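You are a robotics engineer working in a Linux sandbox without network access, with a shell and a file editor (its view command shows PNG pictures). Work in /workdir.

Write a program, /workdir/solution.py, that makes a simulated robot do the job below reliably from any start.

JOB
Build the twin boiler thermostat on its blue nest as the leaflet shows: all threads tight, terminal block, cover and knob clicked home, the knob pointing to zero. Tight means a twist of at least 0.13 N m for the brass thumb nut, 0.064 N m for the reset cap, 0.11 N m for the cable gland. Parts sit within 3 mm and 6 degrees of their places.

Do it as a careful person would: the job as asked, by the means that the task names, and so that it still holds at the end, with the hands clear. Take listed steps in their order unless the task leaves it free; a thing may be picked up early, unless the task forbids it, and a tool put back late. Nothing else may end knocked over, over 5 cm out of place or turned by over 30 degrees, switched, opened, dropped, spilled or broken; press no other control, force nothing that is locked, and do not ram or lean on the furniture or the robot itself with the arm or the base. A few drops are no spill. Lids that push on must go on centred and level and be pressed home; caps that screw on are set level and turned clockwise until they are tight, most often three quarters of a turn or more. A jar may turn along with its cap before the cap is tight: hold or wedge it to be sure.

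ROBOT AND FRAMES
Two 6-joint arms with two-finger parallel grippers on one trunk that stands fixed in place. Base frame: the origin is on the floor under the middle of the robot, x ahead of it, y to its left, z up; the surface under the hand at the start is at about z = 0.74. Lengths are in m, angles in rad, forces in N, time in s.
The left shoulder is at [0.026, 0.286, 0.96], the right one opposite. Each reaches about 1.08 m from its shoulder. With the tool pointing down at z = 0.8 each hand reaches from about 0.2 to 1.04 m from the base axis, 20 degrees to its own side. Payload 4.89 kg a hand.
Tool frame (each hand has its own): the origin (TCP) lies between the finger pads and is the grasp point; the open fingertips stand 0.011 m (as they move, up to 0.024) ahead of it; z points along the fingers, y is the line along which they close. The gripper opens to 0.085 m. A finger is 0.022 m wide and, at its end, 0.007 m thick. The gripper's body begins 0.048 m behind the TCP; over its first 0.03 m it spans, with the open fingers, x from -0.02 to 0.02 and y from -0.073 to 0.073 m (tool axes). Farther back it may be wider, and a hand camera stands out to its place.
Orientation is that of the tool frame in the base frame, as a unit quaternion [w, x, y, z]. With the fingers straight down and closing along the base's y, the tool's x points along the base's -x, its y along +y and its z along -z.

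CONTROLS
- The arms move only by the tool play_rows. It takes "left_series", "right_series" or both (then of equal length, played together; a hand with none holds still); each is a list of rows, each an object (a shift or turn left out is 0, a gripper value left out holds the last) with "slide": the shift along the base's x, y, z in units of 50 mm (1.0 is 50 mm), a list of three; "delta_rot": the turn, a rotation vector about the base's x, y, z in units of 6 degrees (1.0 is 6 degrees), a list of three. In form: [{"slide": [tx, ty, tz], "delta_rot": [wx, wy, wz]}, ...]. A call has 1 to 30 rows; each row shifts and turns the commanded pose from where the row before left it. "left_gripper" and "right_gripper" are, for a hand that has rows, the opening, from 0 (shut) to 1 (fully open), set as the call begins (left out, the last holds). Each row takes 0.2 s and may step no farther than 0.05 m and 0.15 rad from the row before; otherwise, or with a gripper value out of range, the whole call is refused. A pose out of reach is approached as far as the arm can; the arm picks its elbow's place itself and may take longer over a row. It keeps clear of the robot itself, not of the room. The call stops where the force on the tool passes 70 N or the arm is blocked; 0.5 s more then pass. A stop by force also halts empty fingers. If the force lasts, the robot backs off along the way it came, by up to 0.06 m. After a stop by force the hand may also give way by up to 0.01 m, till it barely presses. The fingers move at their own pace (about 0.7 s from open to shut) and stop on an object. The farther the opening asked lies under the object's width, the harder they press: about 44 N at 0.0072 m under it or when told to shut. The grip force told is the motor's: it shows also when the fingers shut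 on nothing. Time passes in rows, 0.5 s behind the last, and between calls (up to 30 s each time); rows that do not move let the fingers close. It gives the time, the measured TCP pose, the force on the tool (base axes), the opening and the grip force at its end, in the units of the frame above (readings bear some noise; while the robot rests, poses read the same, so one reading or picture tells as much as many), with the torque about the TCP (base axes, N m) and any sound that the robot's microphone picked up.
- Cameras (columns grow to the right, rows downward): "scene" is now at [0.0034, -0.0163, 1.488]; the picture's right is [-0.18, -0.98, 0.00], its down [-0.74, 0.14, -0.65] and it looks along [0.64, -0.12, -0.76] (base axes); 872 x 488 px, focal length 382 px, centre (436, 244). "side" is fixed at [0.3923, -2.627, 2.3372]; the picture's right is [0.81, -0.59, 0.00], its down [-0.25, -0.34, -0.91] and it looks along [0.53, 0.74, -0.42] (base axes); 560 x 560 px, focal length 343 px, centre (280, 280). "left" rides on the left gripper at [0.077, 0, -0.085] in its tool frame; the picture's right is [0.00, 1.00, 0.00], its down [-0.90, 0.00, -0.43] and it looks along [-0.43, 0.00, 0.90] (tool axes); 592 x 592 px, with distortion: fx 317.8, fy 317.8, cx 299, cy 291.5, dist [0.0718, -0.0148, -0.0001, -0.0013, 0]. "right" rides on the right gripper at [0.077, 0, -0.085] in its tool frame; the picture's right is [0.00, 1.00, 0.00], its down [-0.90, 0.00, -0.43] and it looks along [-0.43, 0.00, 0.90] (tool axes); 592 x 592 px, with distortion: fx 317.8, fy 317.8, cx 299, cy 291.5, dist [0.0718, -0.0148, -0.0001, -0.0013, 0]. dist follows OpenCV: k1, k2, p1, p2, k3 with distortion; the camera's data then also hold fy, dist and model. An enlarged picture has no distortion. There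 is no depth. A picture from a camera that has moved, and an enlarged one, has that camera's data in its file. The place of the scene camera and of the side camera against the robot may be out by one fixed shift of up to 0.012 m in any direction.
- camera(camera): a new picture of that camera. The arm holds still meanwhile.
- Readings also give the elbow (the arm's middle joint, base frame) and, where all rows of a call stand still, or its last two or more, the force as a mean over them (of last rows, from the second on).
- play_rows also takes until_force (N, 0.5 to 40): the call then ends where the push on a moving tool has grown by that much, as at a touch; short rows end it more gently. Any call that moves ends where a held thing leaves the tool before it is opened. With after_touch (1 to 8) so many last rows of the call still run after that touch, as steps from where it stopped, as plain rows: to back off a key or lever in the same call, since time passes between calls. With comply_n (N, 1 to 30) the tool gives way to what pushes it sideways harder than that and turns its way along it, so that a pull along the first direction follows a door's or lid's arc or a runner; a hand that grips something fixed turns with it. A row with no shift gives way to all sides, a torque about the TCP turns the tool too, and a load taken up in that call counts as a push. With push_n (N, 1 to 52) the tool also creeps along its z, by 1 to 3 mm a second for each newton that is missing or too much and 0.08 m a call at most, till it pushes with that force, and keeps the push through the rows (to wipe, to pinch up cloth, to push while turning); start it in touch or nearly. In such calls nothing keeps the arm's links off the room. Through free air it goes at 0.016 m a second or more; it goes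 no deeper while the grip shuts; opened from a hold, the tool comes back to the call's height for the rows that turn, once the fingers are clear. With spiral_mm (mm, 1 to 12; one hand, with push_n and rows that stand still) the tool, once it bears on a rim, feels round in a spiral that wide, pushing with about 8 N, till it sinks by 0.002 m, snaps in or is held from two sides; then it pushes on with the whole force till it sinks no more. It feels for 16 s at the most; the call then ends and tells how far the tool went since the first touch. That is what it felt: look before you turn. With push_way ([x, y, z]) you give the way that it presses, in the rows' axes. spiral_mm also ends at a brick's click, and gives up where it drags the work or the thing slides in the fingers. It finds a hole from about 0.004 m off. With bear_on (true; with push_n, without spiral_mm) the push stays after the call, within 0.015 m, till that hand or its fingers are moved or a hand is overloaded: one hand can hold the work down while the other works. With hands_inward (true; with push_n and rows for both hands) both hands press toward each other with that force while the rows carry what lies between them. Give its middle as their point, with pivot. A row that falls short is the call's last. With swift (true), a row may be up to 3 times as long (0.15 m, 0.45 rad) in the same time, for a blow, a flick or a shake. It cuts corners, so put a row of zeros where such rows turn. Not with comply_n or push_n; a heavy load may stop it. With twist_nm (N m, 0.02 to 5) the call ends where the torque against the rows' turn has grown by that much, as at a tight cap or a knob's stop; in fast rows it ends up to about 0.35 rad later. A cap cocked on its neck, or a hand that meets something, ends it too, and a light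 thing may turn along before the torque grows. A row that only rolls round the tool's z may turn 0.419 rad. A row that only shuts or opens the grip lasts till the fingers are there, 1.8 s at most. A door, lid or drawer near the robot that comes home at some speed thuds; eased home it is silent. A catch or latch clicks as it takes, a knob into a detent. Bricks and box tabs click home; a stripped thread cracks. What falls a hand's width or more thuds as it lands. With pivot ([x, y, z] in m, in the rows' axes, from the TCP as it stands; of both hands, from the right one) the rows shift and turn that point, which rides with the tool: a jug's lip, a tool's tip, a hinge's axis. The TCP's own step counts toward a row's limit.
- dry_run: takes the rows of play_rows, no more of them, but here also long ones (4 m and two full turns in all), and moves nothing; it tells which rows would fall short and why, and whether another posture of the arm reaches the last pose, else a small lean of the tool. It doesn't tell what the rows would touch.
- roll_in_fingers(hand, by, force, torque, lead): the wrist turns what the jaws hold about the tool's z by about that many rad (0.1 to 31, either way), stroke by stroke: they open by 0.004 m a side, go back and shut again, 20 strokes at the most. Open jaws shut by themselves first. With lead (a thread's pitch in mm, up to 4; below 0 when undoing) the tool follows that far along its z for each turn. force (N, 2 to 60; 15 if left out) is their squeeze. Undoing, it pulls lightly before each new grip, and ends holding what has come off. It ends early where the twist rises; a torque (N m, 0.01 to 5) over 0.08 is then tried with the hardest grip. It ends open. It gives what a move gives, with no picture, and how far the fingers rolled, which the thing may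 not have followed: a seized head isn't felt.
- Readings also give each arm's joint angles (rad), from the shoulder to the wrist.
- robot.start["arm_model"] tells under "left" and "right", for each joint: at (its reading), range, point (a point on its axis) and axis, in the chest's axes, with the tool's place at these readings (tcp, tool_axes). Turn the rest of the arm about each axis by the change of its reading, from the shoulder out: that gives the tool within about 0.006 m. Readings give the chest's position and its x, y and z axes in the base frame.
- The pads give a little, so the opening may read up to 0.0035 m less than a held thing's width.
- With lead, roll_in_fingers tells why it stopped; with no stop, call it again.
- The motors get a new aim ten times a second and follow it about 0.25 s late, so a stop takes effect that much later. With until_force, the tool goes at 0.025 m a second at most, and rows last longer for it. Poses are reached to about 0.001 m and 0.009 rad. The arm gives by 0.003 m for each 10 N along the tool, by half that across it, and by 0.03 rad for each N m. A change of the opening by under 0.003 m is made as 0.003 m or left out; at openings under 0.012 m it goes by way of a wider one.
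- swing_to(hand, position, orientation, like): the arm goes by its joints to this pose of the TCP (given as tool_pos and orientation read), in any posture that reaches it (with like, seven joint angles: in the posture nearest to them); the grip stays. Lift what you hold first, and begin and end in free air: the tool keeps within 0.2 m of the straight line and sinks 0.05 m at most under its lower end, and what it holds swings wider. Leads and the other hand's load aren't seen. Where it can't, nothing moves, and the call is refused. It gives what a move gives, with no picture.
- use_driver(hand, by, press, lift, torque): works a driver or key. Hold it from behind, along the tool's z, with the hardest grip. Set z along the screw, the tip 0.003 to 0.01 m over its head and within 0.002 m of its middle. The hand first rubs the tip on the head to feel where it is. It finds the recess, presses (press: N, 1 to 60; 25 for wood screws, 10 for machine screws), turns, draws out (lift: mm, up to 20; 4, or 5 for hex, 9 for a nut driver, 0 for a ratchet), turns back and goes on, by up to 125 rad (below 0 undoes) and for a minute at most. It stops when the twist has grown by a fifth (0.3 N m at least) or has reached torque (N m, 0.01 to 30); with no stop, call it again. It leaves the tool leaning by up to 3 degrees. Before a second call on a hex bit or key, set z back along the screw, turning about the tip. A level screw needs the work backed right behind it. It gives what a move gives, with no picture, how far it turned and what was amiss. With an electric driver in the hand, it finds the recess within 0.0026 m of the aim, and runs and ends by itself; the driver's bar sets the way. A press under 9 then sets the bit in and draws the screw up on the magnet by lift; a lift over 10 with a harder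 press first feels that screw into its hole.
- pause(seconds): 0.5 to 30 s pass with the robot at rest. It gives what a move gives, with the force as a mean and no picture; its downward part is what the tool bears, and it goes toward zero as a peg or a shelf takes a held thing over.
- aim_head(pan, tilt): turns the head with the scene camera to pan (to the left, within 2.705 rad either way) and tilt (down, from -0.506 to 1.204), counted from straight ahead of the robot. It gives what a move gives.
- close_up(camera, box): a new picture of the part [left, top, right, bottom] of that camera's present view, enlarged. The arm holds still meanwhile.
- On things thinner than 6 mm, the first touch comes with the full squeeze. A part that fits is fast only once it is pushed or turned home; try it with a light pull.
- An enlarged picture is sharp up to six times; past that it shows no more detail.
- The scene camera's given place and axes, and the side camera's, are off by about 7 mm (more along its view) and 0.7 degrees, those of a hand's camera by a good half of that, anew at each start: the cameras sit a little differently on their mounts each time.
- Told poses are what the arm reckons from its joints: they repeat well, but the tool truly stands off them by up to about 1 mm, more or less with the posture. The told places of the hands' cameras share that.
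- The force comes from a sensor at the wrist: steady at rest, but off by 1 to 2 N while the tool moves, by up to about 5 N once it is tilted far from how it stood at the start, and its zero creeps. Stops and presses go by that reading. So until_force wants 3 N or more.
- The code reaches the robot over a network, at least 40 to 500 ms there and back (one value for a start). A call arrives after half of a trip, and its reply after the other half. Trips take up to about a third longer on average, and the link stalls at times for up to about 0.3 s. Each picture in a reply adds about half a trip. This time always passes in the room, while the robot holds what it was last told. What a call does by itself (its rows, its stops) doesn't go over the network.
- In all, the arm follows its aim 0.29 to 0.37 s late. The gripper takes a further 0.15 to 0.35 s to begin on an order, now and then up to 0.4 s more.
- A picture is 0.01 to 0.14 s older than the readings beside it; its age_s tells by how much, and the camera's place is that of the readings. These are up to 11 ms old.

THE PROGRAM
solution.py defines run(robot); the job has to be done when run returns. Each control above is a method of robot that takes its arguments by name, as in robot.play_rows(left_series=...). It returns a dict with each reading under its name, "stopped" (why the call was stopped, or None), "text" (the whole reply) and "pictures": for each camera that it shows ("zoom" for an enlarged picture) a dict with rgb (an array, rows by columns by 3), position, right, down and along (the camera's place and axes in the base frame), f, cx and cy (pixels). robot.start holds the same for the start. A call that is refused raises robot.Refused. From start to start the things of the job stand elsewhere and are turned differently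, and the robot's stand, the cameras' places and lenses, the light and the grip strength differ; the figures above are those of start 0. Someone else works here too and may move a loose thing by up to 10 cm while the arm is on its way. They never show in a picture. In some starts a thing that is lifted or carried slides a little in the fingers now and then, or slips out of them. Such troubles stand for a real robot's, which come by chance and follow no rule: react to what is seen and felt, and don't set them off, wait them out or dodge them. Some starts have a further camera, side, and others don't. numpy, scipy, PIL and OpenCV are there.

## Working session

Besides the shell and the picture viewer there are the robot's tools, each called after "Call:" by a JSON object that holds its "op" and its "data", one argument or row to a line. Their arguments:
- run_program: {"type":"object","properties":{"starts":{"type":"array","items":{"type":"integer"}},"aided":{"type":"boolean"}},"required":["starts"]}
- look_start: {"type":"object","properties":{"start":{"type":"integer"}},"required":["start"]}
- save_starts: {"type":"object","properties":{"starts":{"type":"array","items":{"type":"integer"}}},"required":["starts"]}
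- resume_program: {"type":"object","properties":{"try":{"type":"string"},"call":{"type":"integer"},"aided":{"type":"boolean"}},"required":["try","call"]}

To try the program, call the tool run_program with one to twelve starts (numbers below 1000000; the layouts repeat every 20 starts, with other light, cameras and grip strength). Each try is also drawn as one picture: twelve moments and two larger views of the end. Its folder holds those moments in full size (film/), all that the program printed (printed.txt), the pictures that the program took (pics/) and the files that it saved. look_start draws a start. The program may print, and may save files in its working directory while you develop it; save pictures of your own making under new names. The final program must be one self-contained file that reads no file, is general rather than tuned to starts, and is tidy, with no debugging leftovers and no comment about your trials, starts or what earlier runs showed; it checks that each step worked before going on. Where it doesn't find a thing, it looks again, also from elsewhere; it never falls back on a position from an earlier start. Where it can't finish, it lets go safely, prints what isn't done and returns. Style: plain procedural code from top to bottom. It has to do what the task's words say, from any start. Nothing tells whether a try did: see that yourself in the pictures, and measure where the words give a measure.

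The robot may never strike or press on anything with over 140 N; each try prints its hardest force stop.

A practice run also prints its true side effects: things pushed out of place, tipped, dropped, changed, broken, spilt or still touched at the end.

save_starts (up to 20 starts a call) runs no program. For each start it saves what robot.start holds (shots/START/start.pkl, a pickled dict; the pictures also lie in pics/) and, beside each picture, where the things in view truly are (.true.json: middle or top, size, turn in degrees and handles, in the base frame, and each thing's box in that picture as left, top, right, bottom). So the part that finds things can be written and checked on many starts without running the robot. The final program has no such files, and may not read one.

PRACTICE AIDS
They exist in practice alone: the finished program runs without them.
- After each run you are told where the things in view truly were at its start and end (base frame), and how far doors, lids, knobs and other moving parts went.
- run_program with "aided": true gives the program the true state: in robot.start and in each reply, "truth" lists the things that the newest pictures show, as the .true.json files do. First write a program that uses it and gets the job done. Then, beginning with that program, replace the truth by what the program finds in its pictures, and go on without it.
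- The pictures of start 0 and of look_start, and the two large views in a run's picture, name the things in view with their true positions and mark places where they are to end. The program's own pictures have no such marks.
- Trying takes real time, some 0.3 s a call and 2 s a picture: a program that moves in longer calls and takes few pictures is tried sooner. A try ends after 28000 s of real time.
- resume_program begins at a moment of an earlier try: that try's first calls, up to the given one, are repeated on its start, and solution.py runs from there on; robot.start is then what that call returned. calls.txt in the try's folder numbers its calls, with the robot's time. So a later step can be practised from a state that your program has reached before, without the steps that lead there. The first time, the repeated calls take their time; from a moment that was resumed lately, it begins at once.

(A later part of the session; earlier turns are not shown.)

```bash
cd /workdir; ls; wc -l src/*.py; cat dev/build.sh
```

```text
__pycache__
dev
keep
pics
runs
shots
solution.py
src
start0
view
   225 src/10_geometry.py
    95 src/20_models.py
   108 src/25_kinds.py
   165 src/30_edges.py
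   336 src/40_arm.py
   393 src/50_find.py
    89 src/55_bench.py
   391 src/60_plan.py
   238 src/65_look.py
   391 src/70_handle.py
    78 src/80_job.py
  2509 total
#!/bin/bash
# build.sh [main file] [extra python line]
cd /workdir; cat src/*.py > solution.py
if [ -n "$1" ]; then cat dev/harness.py dev/$1.py >> solution.py; echo "$2" >> solution.py; fi
python3 -m py_compile solution.py
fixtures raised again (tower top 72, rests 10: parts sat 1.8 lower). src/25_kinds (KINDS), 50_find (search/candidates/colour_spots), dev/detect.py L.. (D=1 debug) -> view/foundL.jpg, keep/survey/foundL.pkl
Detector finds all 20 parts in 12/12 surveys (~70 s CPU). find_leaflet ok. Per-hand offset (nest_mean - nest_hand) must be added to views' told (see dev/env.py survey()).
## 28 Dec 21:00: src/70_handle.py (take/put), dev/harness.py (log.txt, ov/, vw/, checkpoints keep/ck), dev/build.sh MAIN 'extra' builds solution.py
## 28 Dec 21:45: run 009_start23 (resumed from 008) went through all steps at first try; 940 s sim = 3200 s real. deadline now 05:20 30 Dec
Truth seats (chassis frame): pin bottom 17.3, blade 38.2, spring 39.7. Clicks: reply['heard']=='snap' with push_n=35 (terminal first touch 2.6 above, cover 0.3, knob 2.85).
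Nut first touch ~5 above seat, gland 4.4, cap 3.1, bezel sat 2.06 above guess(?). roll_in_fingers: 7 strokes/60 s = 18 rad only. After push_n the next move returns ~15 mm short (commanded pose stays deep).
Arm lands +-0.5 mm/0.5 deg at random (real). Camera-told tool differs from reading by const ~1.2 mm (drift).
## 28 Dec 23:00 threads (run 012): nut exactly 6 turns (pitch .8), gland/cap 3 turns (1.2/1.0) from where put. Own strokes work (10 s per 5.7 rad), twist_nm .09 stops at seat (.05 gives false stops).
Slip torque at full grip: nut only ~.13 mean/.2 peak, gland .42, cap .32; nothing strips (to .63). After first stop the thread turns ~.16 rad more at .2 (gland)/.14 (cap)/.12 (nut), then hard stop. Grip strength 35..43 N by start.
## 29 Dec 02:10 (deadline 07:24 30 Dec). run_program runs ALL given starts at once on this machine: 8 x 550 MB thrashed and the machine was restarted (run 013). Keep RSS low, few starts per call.
dev/mockall.sh P seed layouts (kinematic mock), dev/noplan.py (why no plan), dev/world.py. Harness rewritten (wrap()), dev/build.sh none = full dev build, dev/surv.py = survey only.
## 29 Dec 02:30: bezel colour ignored; dev/stock.py DUMP redoes take_stock -> keep/survey/stateL.pkl (10,11,13,14,17,18,19 all 20 parts found); mock ok on all. Next: real runs (build none), starts 40+
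```

```bash
cd /workdir; cat src/70_handle.py
```

```text
# ---------------------------------------------------------------- taking a part


def part_picture(hand, kind, pose, margin=6 * MM):
    return picture_of(hand, apply(pose, kind.model.corners), margin)


def picture_in_hand(part):
    """A picture of the held part, as taken in the frame of the tool."""
    view = part_picture(part.hand, part.kind, tool(part.hand) @ part.in_hand)
    return SimpleNamespace(**{**vars(view), 'told': CAMERA_MOUNT, 'blockers': [(view.blockers[0][0], np.eye(4))]})


def traced(part, view, others):
    """The held part's model with the edges that face this camera, and with those that the picture shows on it as well."""
    model, local = part.kind.model, inverse(eye_pose(view)) @ part.in_hand
    eye, tensor = inverse(local)[:3, 3], gradients(view.rgb, 1.5)
    own, skin = facing_edges(model, eye), model.skin[dot(model.normals, eye - model.skin) > 0]
    own = own[unblocked(view, model, part.in_hand, model.points[own], [])]
    samples = apply(local, skin[unblocked(view, model, part.in_hand, skin, others)])
    if min(len(samples), len(own)) < 20:
        return model
    strength = np.sqrt(tensor[..., 2])
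    rows, columns = np.nonzero(strength > 10)
    slope = np.arctan2(tensor[rows, columns, 1], tensor[rows, columns, 0]) / 2
    uv, normals = np.column_stack([columns, rows]), np.column_stack([np.cos(slope), np.sin(slope)])
    beside = [strength[tuple(np.clip(np.round(uv + side * normals), 0, len(strength) - 1).astype(int).T[::-1])] for side in (-1, 1)]
    distance, nearest = cKDTree(pixels(view, samples)).query(uv)
    depth = samples[nearest, 2:]
    points, lengths = apply(inverse(local), np.column_stack([(uv - view.centre) / view.f, np.ones(len(uv))]) * depth), depth[:, 0] / view.f
    keep = np.flatnonzero((strength[rows, columns] >= np.maximum(*beside)) & (distance * lengths < 0.9 * model.step)
                          & (np.abs(apply(part.in_hand, points)[:, 1]) < (part.width / 2 - 1) * MM))
    stride = len(keep) // 600 + 1
    keep = keep[::stride]
    points = np.concatenate([model.points[own], points[keep]])
    return SimpleNamespace(**{
        **vars(model), 'points': points, 'faces': np.tile(unit(eye - points)[:, None], (1, 2, 1)), 'sharp': np.ones(len(points), bool),
        'tangents': np.concatenate([model.tangents[own], np.cross(UP, normals[keep] @ np.eye(2, 3)) @ local[:3, :3]]),
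        'weights': np.concatenate([model.weights[own], stride * lengths[keep] / model.step]), 'radii': 0 * model.radii, 'templates': {}})


def holding(part):
    return -4 < finger_gap(part.hand) - part.width < 1.5


def slid_poses(part, view, pads, sideways):
    """The held part's pose as it was, and those that the picture suggests if it has sunk along the z of pads or swung about its y."""
    arm = np.linalg.norm(apply(part.in_hand, part.kind.model.corners) - pads[:3, 3], axis=1).max()
    pitches, chosen = 8 * np.sinh(np.arange(-14, 15) / 8) * np.clip(MM / arm, 0.012, 0.04), [part.in_hand]
    poses = [pads @ frame(turn([0, pitch, 0]), (side * MM, 0, fall * MM)) @ inverse(pads) @ part.in_hand
             for pitch in pitches for fall in range(-4, 9) for side in range(-sideways, sideways + 1)]
    for pose in ranked(part.trace, poses, [view], 0.7 * MM)[:60]:
        if len(chosen) < 4 and all(apart(part.kind, pose, other) > 1.2 * MM for other in chosen):
            chosen.append(pose)
    return chosen


def look_in_hand(part):
    """Measure where the held part now sits between the fingers. Tells whether it was found there."""
    if not holding(part):
        return False
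    view, fits = picture_in_hand(part), []
    pads = frame(aligning(UP, -(view.tool[2, :3] + part.traced_at[2, :3]) * [1, 0, 1]), (0, 0, (fingertip(part.width) - 3) * MM))
    sideways = min(round(3 * angle(view.tool[2, :3], part.traced_at[2, :3])), 2)
    spread = [(0.15 + 0.3 * sideways) * MM, 0.4 * MM, MM, 0.01, 0.03, 0.01]
    for pose in slid_poses(part, view, pads, sideways):
        motion, score = fit_group([(part.trace, pose)], pads, [view], (1.4 if fits else 0.7) * MM, spread)
        change = inverse(pads) @ motion @ pose @ inverse(part.in_hand) @ pads
        unlikely = np.abs(change[:3, 3]) @ [14, 4, 4] + 0.25 * abs(change[0, 2])
        fits.append(((0.92 if fits else 1) * score - unlikely, score, motion @ pose))
    _, score, pose = max(fits, key=lambda fit: fit[0])
    if score > 0.28 and apart(part.kind, pose, part.in_hand) > 0.6 * MM:
        part.in_hand = pose
        part.trace, part.traced_at = traced(part, view, []), view.tool
    return score > 0.28


def feel_to(hand, goal, force=6.0, step=0.005):
    """Go straight to goal unless something is met. Tells whether nothing was."""
    return move(hand, goal, step, until_force=force)


def withdraw(hand, way, distance, first=0.0):
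    """Back a hand away, slowly at first unless a longer first step is given."""
    start = tool(hand)
    steps = np.concatenate([[0.003, 0.008, 0.017], np.arange(0.03, distance, 0.02), [distance]])
    return play(hand, [shifted(start, way * k) for k in steps[(steps >= first) & (steps <= distance)]])


def least_score(part):
    """How well a picture has to bear out a part that is to be gripped: the more often it was found again, the less."""
    return max(0.45 - 0.1 * part.misses, 0.25)


def close_in(part, plan, grip, views):
    """Bring the open fingers around a part, with a last look on the way, and close them. Tells whether they hold it."""
    hand, back, before = plan.hand, -plan.take[:3, 2], part.pose
    if not move(hand, shifted(before @ grip, back * 0.05), 0.025) or not feel_to(hand, shifted(before @ grip, back * 0.015)):
        return False
    last = part_picture(hand, part.kind, part.pose)
    if in_sight(part, last) and not all(relocate(part, some, 1.4 * MM, 0.73 * least_score(part)) for some in ([last], [*views, last])):
        return False
    if not feel_to(hand, part.pose @ grip, step=0.004):
        return False
    set_gap(hand, 0)
    return holding(part)


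def take(part, plan):
    """Look at a part, grip it as planned and lift it. Tells whether it is in the hand."""
    kind, hand, gap, back = part.kind, plan.hand, plan.gap, -plan.take[:3, 2]
    grip, planned, part.hand, part.width = inverse(part.pose) @ plan.take, part.pose, hand, plan.width
    entry = clear_pose(hand, plan.take, back, gap, 0.06)
    if entry is None or not travel(hand, entry, gap):
        part.shunned.append((hand, plan.take))
        return False
    views = [part_picture(hand, kind, part.pose, 10 * MM)]
    if (in_sight(part, views[0]) or not part.misses) and not relocate(part, views, 3 * MM, least_score(part), roam=True):
        part.shunned += [(hand, plan.take)] * (part.misses > 1)
        lose(part)
        return False
    if apart(kind, planned, part.pose) > 3 * MM:
        return False
    if not close_in(part, plan, grip, views):
        set_gap(hand, gap)
        withdraw(hand, back, max((entry - tool(hand))[:3, 3] @ back, 0.02))
        part.shunned.append((hand, plan.take))
        lose(part)
        return False
    cell.held, part.in_hand = part, inverse(tool(hand)) @ part.pose
    part.shunned, part.misses, part.stuck, part.touched = [], 0, 0, cell.reading['t']
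    view = picture_in_hand(part)
    others = [(model, inverse(view.tool) @ pose) for model, pose in obstacles()]
    part.in_hand, _ = refit(kind, part.in_hand, [view], 2.5 * MM, [0.0005, 0.002, 0.0002, 0.01, 0.01, 0.05], others)
    part.trace = traced(part, view, others)
    part.traced_at, part.gripped = view.tool, part.in_hand
    return withdraw(hand, plan.way, 0.07 if plan.way[2] > 0.99 else 0.12)


def push_clear(part):
    """Push a part along the bench, out of a place where it can't be gripped."""
    plan = plan_push(part, obstacles(part))
    if plan and travel(plan.hand, plan.entry, 0):
        if feel_to(plan.hand, plan.start):
            feel_to(plan.hand, shifted(plan.start, plan.shift), 10)
            part.pose, part.pushed = shifted(part.pose, plan.shift), plan.shift
        withdraw(plan.hand, -plan.start[:3, 2], np.linalg.norm((plan.entry - plan.start)[:3, 3]))


# ---------------------------------------------------------------- making a part fast

ROLL_LIMIT = 2.85


def wrist_roll(hand):
    return posture(hand, tool(hand)[None])[0][0, 5]


def wrist_twist(hand):
    """The torque against a clockwise turn about the tool's z."""
    return -tool(hand)[:3, 2] @ cell.reading[hand + '_wrist_torque']


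def spin(hand, by, rest=0, **options):
    """Roll the tool about its z, then let it rest for so many rows. Gives the turns that it made."""
    start, before, count = tool(hand), wrist_roll(hand), int(abs(by) / 0.41) + 1
    play(hand, [start @ at(yaw=by * min(k + 1, count) / count) for k in range(count + rest)], **options)
    return (wrist_roll(hand) - before) / (2 * np.pi)


def regrip(part, roll, place):
    """Open the fingers, roll them round the part and grip it again with the tool at place. Gives the twist while open."""
    hand = part.hand
    set_gap(hand, part.width + 5.5)
    spin(hand, roll - wrist_roll(hand))
    idle = wrist_twist(hand)
    play(hand, [frame(tool(hand)[:3, :3], place)] * 3, part.width - 8)
    return idle


def tighten(part, place, least):
    """Turn the part on in small steps until the twist is well over least, unless it turns freely. Gives the highest twist."""
    idle, highest = regrip(part, min(wrist_roll(part.hand), 1.0), place), 0.0
    for step in range(26):
        spin(part.hand, 0.06, rest=2)
        highest = max(highest, wrist_twist(part.hand) - idle)
        if highest > least + 0.045 or step > 7 and highest < 0.05:
            break
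    return highest


def screw_down(part):
    """Turn the held part down its thread, stroke by stroke, and tighten it. If that fails, take it off again and say so."""
    hand, (turns, pitch, least) = part.hand, THREADS[part.kind.name]
    start, turned = tool(hand)[:3, 3], 0.0
    for _ in range(2 * turns + 2):
        turned += spin(hand, ROLL_LIMIT - wrist_roll(hand), twist_nm=0.09)
        place = start - min(turned, turns) * pitch * MM * UP
        if cell.reading['stopped'] or turned > turns:
            highest = tighten(part, place - 1.5 * MM * UP * (part.kind.name == 'nut'), least)
            if highest > 0.6 * least and turned > 0.6 * turns:
                highest = highest if highest > 1.1 * least else tighten(part, place - 2.5 * MM * UP, least)
                cell.doubts += [f'a {part.kind.name} took a twist of only {highest:.3f} N m'] * int(highest < least)
                return True
            if highest > least:
                break
        regrip(part, -ROLL_LIMIT, place)
        if not holding(part):
            return False
    order('roll_in_fingers', hand=hand, by=-min(2 * np.pi * (turned + 1), 31), force=40, lead=-pitch)
    set_gap(hand, 0)
    return False


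def clicked():
    return any('snap' in sound or 'click' in sound for sound in cell.sounds)


def press_on(part, place):
    """Press on top of a part that is not held, with the fingers shut."""
    hand, top = part.hand, part.pose[2, 3] + (71.2 * MM if part.kind.name == 'cover' else part.kind.model.high[2])
    touch = frame(tool(hand)[:3, :3], (*place[:2], top + fingertip(0) * MM))
    if travel(hand, shifted(touch, 0.03 * UP), 0) and not feel_to(hand, shifted(touch, -0.004 * UP), step=0.004):
        play(hand, [tool(hand)] * 12, push_n=50)
    withdraw(hand, UP, 0.07, 0.03)


# ---------------------------------------------------------------- putting a part down


def base_picture(hand, part, wanted):
    """A picture of what lies around the place where a part is wanted."""
    reach = 0.8 * min(part.kind.model.radius + 0.04, 0.1)
    corners = reach * np.array(list(product((-1, 1), (-1, 1), (0,)))) @ cell.nest[:3, :3].T
    return picture_of(hand, apply(wanted, part.kind.model.middle) + corners, 0.01)


def lookout(part, wanted, things):
    """A pose above the place where the held part is wanted from which the camera sees past the part."""
    points = points_near(things, wanted[:3, 3], part.kind.model.radius + 0.03)[::20]
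    for side in (0, 0.05, -0.05, 0.09, -0.09, 0.13, -0.13, 0):
        pose = clear_pose(part.hand, wanted @ inverse(part.in_hand) @ frame(pos=(0, side, 0)), UP, part.width)
        if pose is not None:
            back = inverse(pose @ part.in_hand)
            if not len(points) or hidden(part.kind.model, apply(back, points), apply(back @ pose, CAMERA_MOUNT[:3, 3])).mean() < 0.3:
                break
    return pose


def hover_height(model, pose, things):
    """How far above this pose a part is still 5 mm from the things that it goes onto."""
    points = points_near(things, apply(pose, model.middle), model.radius + 0.1)
    for height in np.arange(0.1, 0.008, -0.001):
        if clearance(model, apply(inverse(shifted(pose, height * UP)), points), 6 * MM).min(initial=1) < 5 * MM:
            return height + MM
    return 0.008


def sits_askew(part, plan):
    """Whether the held part has slid so far between the fingers that it is better gripped anew than put as planned."""
    goal, swung = plan.wanted @ inverse(part.in_hand), angle(part.in_hand[:3, 2], part.gripped[:3, 2])
    slide, points = apart(part.kind, part.in_hand, part.gripped), points_near(obstacles(), goal[:3, 3], 0.2)
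    if not plan.target.base or slide < MM or part.slides > 2:
        return False
    if plan.target.seat and (part.kind.name in THREADS or part.kind.name in CLICKS):
        return slide > 1.5 * MM or swung > 0.04
    return swung > 0.11 or room_for_gripper(goal[None], part.width + 6, part.width + 3, points)[0] < 0.3


def bring(part, plan):
    """Carry the held part to just above its place and line it up. Gives the pose that it is to have there, or None."""
    hand, wanted, things = part.hand, plan.wanted, base_things(plan.target.base)
    pose = lookout(part, wanted, things)
    if pose is None or not travel(hand, pose):
        return None
    views, height = [], hover_height(part.kind.model, wanted, things)
    for closer in (True, False):
        if not look_in_hand(part):
            return None
        if sits_askew(part, plan):
            part.slides += 1
            return None
        if things:
            views.append(base_picture(hand, part, wanted))
            motion, score = fit_group(things, frame(pos=plan.wanted[:3, 3]), views, 2.5 * MM, [0.002, 0.002, 0.0001, 0.0005, 0.0005, 0.01])
            wanted = motion @ plan.wanted
            if plan.target.seat and score < 0.2:
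                return None
        goal = shifted(wanted @ inverse(part.in_hand), height * UP)
        if closer and not (travel(hand, shifted(goal, 0.015 * UP)) and feel_to(hand, goal)):
            return None
    return wanted if move(hand, goal) else None


def height_over(part, wanted):
    return (tool(part.hand)[2, 3] - (wanted @ inverse(part.in_hand))[2, 3]) / MM


def insert(part, wanted, plan):
    """Let the held part down into its place, feeling for the way in if it catches. Tells whether it went in."""
    hand, name = part.hand, part.kind.name if plan.target.seat else None
    proud = THREADS[name][0] * THREADS[name][1] if name in THREADS else CLICKS.get(name, 0)
    caught, jammed = (1.7, 5) if name in THREADS else (1.3, 1.6) if name == 'bezel' else (2.2, 2.5)
    feel_to(hand, shifted(wanted @ inverse(part.in_hand), -(0.007 + plan.target.drop) * UP), 8 if plan.target.base else 4, 0.0035)
    if not plan.target.base or not holding(part):
        return holding(part) and height_over(part, wanted) < 6
    if height_over(part, wanted) > proud + caught or name and part.jams:
        play(hand, [tool(hand)] * 3, push_n=10, spiral_mm=4, push_way=[0, 0, -1])
    return holding(part) and (-4 - plan.target.drop / MM < height_over(part, wanted) < proud + jammed or name in CLICKS and clicked())


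def let_go(part):
    """Open the fingers and draw them away from the part."""
    hand, pressing = part.hand, abs(cell.reading[part.hand + '_ft_force'][2]) > 6
    part.pose, cell.held = tool(hand) @ part.in_hand, None
    set_gap(hand, part.width + 6)
    withdraw(hand, -tool(hand)[:3, 2], 0.07, 0.03 if pressing else 0)


def stayed(part, wanted, exactly):
    """Look whether a part that was let go lies where it was wanted: exactly, or else thereabouts."""
    for again in (False, True):
        part.pose = wanted
        views = pictures_around(apply(wanted, part.kind.model.middle), max(part.kind.model.radius, 0.05)) if again \
            else [part_picture(part.hand, part.kind, wanted, (10 if exactly else 20) * MM)]
        if relocate(part, views, 3 * MM, 0.33 if again and exactly else 0.45, roam=not exactly) \
                and not (exactly and apart(part.kind, part.pose, wanted) > (3 + again) * MM):
            return True
    return False


def put(part, plan):
    """Set the held part down as planned, make it fast if this is its seat, and look whether it stayed there."""
    hand, name = part.hand, part.kind.name if plan.target.seat else None
    for _ in range(2):
        wanted, cell.sounds = bring(part, plan), []
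        if wanted is None:
            return False
        if insert(part, wanted, plan):
            break
        part.jams += plan.target.seat
        withdraw(hand, UP, 0.03 + max(part.kind.model.high[2], 0.01))
    else:
        return False
    if name in THREADS and not screw_down(part):
        part.jams += 1
        withdraw(hand, UP, 0.05)
        return False
    if name in CLICKS:
        play(hand, [tool(hand)] * 10, push_n=35)
    let_go(part)
    if name in CLICKS and not clicked():
        press_on(part, apply(wanted, [-12 * MM * (name == 'cover'), 0, 0]))
    fast = name in THREADS or name in CLICKS and clicked()
    if not stayed(part, plan.target.fall @ shifted(wanted, -plan.target.drop * UP), plan.target.base is not None):
        if not fast:
            part.tumbled = True
            lose(part)
            return False
        cell.doubts.append(f'the {name} is fast, but was not seen in its place')
    if name in CLICKS and not fast:
        part.presses += 1
        if part.presses < 3:
            return False
        cell.doubts.append(f'the {name} was not heard to click')
    if plan.target.seat:
        part.pose, part.seated = plan.wanted, True
    return True


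def set_aside(part):
    """Free the hand of a part that could not be put where it was wanted, or note that it has fallen."""
    hand = part.hand
    set_gap(hand, 0)
    plan = holding(part) and plan_for_held(part, obstacles())
    if plan:
        put(part, plan)
    if cell.held is None:
        return
    if finger_gap(hand) > 2:
        for spot in free_spots(obstacles()):
            goal = frame(tool(hand)[:3, :3], spot)
            above = clear_pose(hand, goal, UP, part.width)
            if above is not None and travel(hand, above):
                feel_to(hand, goal, 5)
                break
    let_go(part)
    part.tumbled = True
    lose(part)
```

```bash
cd /workdir; cat src/80_job.py; cat dev/mock.py; cat dev/mockall.sh
```

```text
# ---------------------------------------------------------------- the job


def move_away(part, place):
    things = obstacles(part)
    return plan_move(part, ways_aside(part, place, things), things)


def next_move(parts, seat):
    """The part to move next, and how: first what lies on the nest, then one of these parts, else what hems them in."""
    for other in loose_parts():
        plan = not any(other is part for part in parts[:1]) and on_nest(other) and move_away(other, cell.nest[:3, 3])
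        if plan:
            return other, plan
    for part in parts:
        plan = plan_move(part, ways_to_seat(part, seat, obstacles(part)), obstacles(part))
        if plan:
            return part, plan
    points = apply(parts[0].pose, parts[0].kind.model.cloud[::5])
    others = [other for other in loose_parts() if other is not parts[0]]
    gaps = [clearance(other.kind.model, apply(inverse(other.pose), points), 0.07).min() for other in others]
    for i in np.argsort(gaps)[:np.sum(np.array(gaps) < 0.07)]:
        plan = move_away(others[i], points.mean(axis=0))
        if plan:
            return others[i], plan
    return None, None


def build_in(kind, seat):
    """Do one step of the leaflet. Tells whether a part of this kind now sits in that seat."""
    wanted, searches = [part for part in cell.parts if part.kind is kind and not part.seated], 0
    for _ in range(24):
        for part in cell.parts:
            if part.pose is None and part.last is not None:
                look_for(part)
        parts = sorted([part for part in wanted if part.pose is not None], key=lambda part: (base_of(part) is None, -part.touched))
        for part in parts if kind.name not in THREADS and kind.name not in CLICKS else ():
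            if apart(kind, part.pose, seat) < 2 * MM:
                part.pose, part.seated = seat, True
                return True
        part, plan = next_move(parts, seat) if parts else (None, None)
        if plan is None:
            searches += 1
            if searches > 6:
                return False
            if parts:
                if parts[0].stuck:
                    push_clear(parts[0])
                parts[0].stuck = min(parts[0].stuck + 1, 2)
                lose(parts[0])
            look_for((parts or wanted)[0])
        elif take(part, plan) and put(part, plan) and part.seated:
            return True
        if cell.held is not None:
            set_aside(cell.held)
    return False


def run(robot):
    cell.robot, cell.reading, done = robot, dict(robot.start), 0
    try:
        if not survey_bench():
            print('The nest was not found.')
        while cell.parts and done < len(STEPS) and build_in(KINDS[STEPS[done][0]], cell.nest @ ON_NEST @ STEPS[done][1]):
            done += 1
    except robot.Refused as refusal:
        print('The robot refused a call:', refusal)
        if cell.held is not None:
            set_aside(cell.held)
    travel(cell.working, park_pose(cell.working))
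    if done < len(STEPS):
        print('Not done:', ', '.join(name for name, _ in STEPS[done:]))
    for doubt in cell.doubts:
        print('Not sure to be done:', doubt)
    if done == len(STEPS) and not cell.doubts:
        print('The thermostat is built.')
"""logic smoke test: kinematic fake robot, vision stubbed, random failures"""
exec(open('/workdir/dev/env.py').read())
import random,collections
L=int(sys.argv[1]); P=float(sys.argv[2]); random.seed(int(sys.argv[3]) if len(sys.argv)>3 else 0)
bad=lambda k=1:random.random()<P*k
class R:
    class Refused(Exception): pass
    def __init__(s):
        s.start=pickle.load(open(f'/workdir/shots/{L}/start.pkl','rb')); s.t=0; s.n=0; s.turned=0
        s.T={h:frame(Rotation.from_quat(np.roll(s.start[h+'_orientation'],-1)).as_matrix(),s.start[h+'_tool_pos']) for h in SIDE}; s.gap={h:.085 for h in SIDE}
    def rep(s,stopped=None,tq=0,**k):
        s.n+=1; r=dict(stopped=stopped,t=s.t,pictures={},**k)
        for h in SIDE: r.update({h+'_tool_pos':s.T[h][:3,3].tolist(),h+'_orientation':np.roll(Rotation.from_matrix(s.T[h][:3,:3]).as_quat(),1).tolist(),h+'_finger_gap':s.gap[h],h+'_ft_force':[0,0,0],h+'_wrist_torque':[0,0,tq]})
        return r
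    def play_rows(s,**a):
        h='left' if 'left_series' in a else 'right'; rows=a[h+'_series']; assert 1<=len(rows)<=30; st=None; s.t+=.7+.2*len(rows); json.dumps(a)
        if h+'_gripper' in a:
            g=a[h+'_gripper']*.085; p=cell.held or s.part
            s.gap[h]=g if p is None or g>p.width*MM else 0 if s.gap[h]==0 or bad(.3) and not cell.held else p.width*MM
        for r in rows:
            d=np.array(r['slide'])*.05; w=np.radians(6*np.array(r['delta_rot'])); roll=np.linalg.norm(np.cross(w,s.T[h][:3,2]))<1e-3 and np.linalg.norm(d)<1e-6
            assert np.linalg.norm(d)<=.05 and np.linalg.norm(w)<=(.419 if roll else .15),(d,w)
            s.T[h]=frame(turn(w)@s.T[h][:3,:3],s.T[h][:3,3]+d)
            if 'twist_nm' in a:
                s.turned+=np.linalg.norm(w)
                if s.turned>THREADS[cell.held.kind.name][0]*6.28 or bad(.02): st='twist'; break
        if cell.held is None: s.turned=0
        if 'until_force' in a and sys._getframe(5).f_code.co_name in('insert','press_on'):
            s.T[h][2,3]+=.007+(.008 if bad(2) else 0); st='force'
        elif 'until_force' in a and bad(.2): st='force'
        if cell.held and 'until_force' not in a and len(rows)>4 and 'twist_nm' not in a and bad(.1): s.gap[h]=0; st='left the tool'; print('   DROP')
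        if 'spiral_mm' in a and bad(5): s.T[h][2,3]-=.008
        return s.rep(st,.2 if cell.held and s.gap[h]<(cell.held.width+1)*MM and (s.turned>THREADS.get(cell.held.kind.name,(99,))[0]*6.28 or bad(.1)) else 0,**({'heard':'snap'} if 'push_n' in a and not bad(4) else {}))
    def roll_in_fingers(s,**a): json.dumps(a); assert abs(a['by'])<=31; print('   undo',a); s.turned=0; return s.rep()
    def close_up(s,camera,box):
        s.t+=.3; E=s.T[camera]@CAMERA_MOUNT; json.dumps(box); assert min(box)>=0 and max(box)<=592
        r=s.rep(); r['pictures']={'zoom':dict(rgb=np.zeros((8,8,3),np.uint8),position=E[:3,3],right=E[:3,0],down=E[:3,1],along=E[:3,2],f=600,cx=4,cy=4)}; return r
robot=R(); robot.part=None
if os.path.exists(f'/workdir/keep/survey/state{L}.pkl'):
    _d=pickle.load(open(f'/workdir/keep/survey/state{L}.pkl','rb')); lf,found,N=_d['leaflet'],_d['parts'],_d['nest']; cal={h:(0,N) for h in SIDE}
else: cal=pickle.load(open(f'/workdir/keep/survey/cal{L}.pkl','rb')); lf,found=pickle.load(open(f'/workdir/keep/survey/found{L}.pkl','rb'))
calibrate=lambda h,v:(print('cal',h,len(v)) or cal[h][1],np.zeros(2),.7); balance=lambda h,v:0; find_leaflet=lambda v:lf; find_nest=lambda v:cal['right'][1]
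fit_pose_real=fit_pose
def refit(kind,pose,views,*a): return pose,(.2 if bad(.5) else .8)
colour_score=lambda *a:1; in_sight=lambda *a:not bad(); traced=lambda *a:None; nudged=lambda p,v:p.pose; views_of=lambda *a:[]
def look_in_hand(p):
    if bad(): p.in_hand=at(z=2.5)@p.in_hand
    return holding(p) and not bad(.3)
_fg=fit_group
def fit_group(things,*a): return _fg(things,*a) if not cell.parts else (np.eye(4),.8)
def search(kind,views,low,high,known,anyhow=False):
    assert len(views)>=2,len(views)
    for n,p in found:
        if n==kind.name and overlap(kind.model,p,known)<.003 and not any(np.allclose(p[:2,3],q[:2,3],atol=.003) for m,q in known if m is kind.model):
            return SimpleNamespace(pose=p,edges=.7,score=1) if not bad() else None
_take=take
def take(part,plan):
    robot.part=part; r=_take(part,plan); print(f'[{robot.n} t{robot.t:.0f} r{time.time()-t0:.0f}]',part.kind.name,plan.hand,'->',plan.target.base,'ok' if r else 'TAKE FAILED',flush=True); return r
for _n in('push_clear','set_aside','look_for','press_on','move_away','pictures_around','bench_pictures'):
    def _w(f,n):
        def g(*a): r=f(*a); print('   ',n,a[0].kind.name if a and hasattr(a[0],'kind') else '',len(r) if isinstance(r,list) else ''); return r
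        return g
    globals()[_n]=_w(globals()[_n],_n)
_rt=route
def route(*a):
    r=_rt(*a)
    if r is None: print('    noroute',a[0],posture(a[0],np.array(a[1:3]))[0].round(2).tolist())
    return r
_nm=next_move
def next_move(parts,seat):
    r=_nm(parts,seat)
    if r[1] is None or r[0].kind is not parts[0].kind:
        f=f'/tmp/noplan{L}_{robot.n}.pkl'; print('    dump',f)
        pickle.dump(dict(parts=[{**{k:v for k,v in vars(p).items() if k!='trace'},'kind':p.kind.name} for p in cell.parts],leaflet=cell.walls[0][1],index=[p is parts[0] for p in cell.parts].index(True),nest=cell.nest),open(f,'wb'))
    return r
t0=time.time(); run(robot)
import resource; print('rss',resource.getrusage(0).ru_maxrss//1024)
#!/bin/bash
# mockall.sh P seed layouts...
cd /workdir; export OMP_NUM_THREADS=1 OPENBLAS_NUM_THREADS=1; P=$1; S=$2; shift; shift
printf '%s\n' "$@" | xargs -P2 -I{} sh -c "timeout 500 python3 dev/mock.py {} $P $S > /tmp/mk{}.txt 2>&1"
for L in "$@"; do echo "== $L: $(grep -c ' ok' /tmp/mk$L.txt) $(grep -v ' ok' /tmp/mk$L.txt | grep -v -e '^cal' -e bench_pic -e pictures_around| tr -s ' ' | tr '\n' ';' | cut -c1-600) || $(grep 'None ok' /tmp/mk$L.txt | awk '{print $4}' | tr '\n' ' ') $(grep ' ok' /tmp/mk$L.txt | tail -1)"; done
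```

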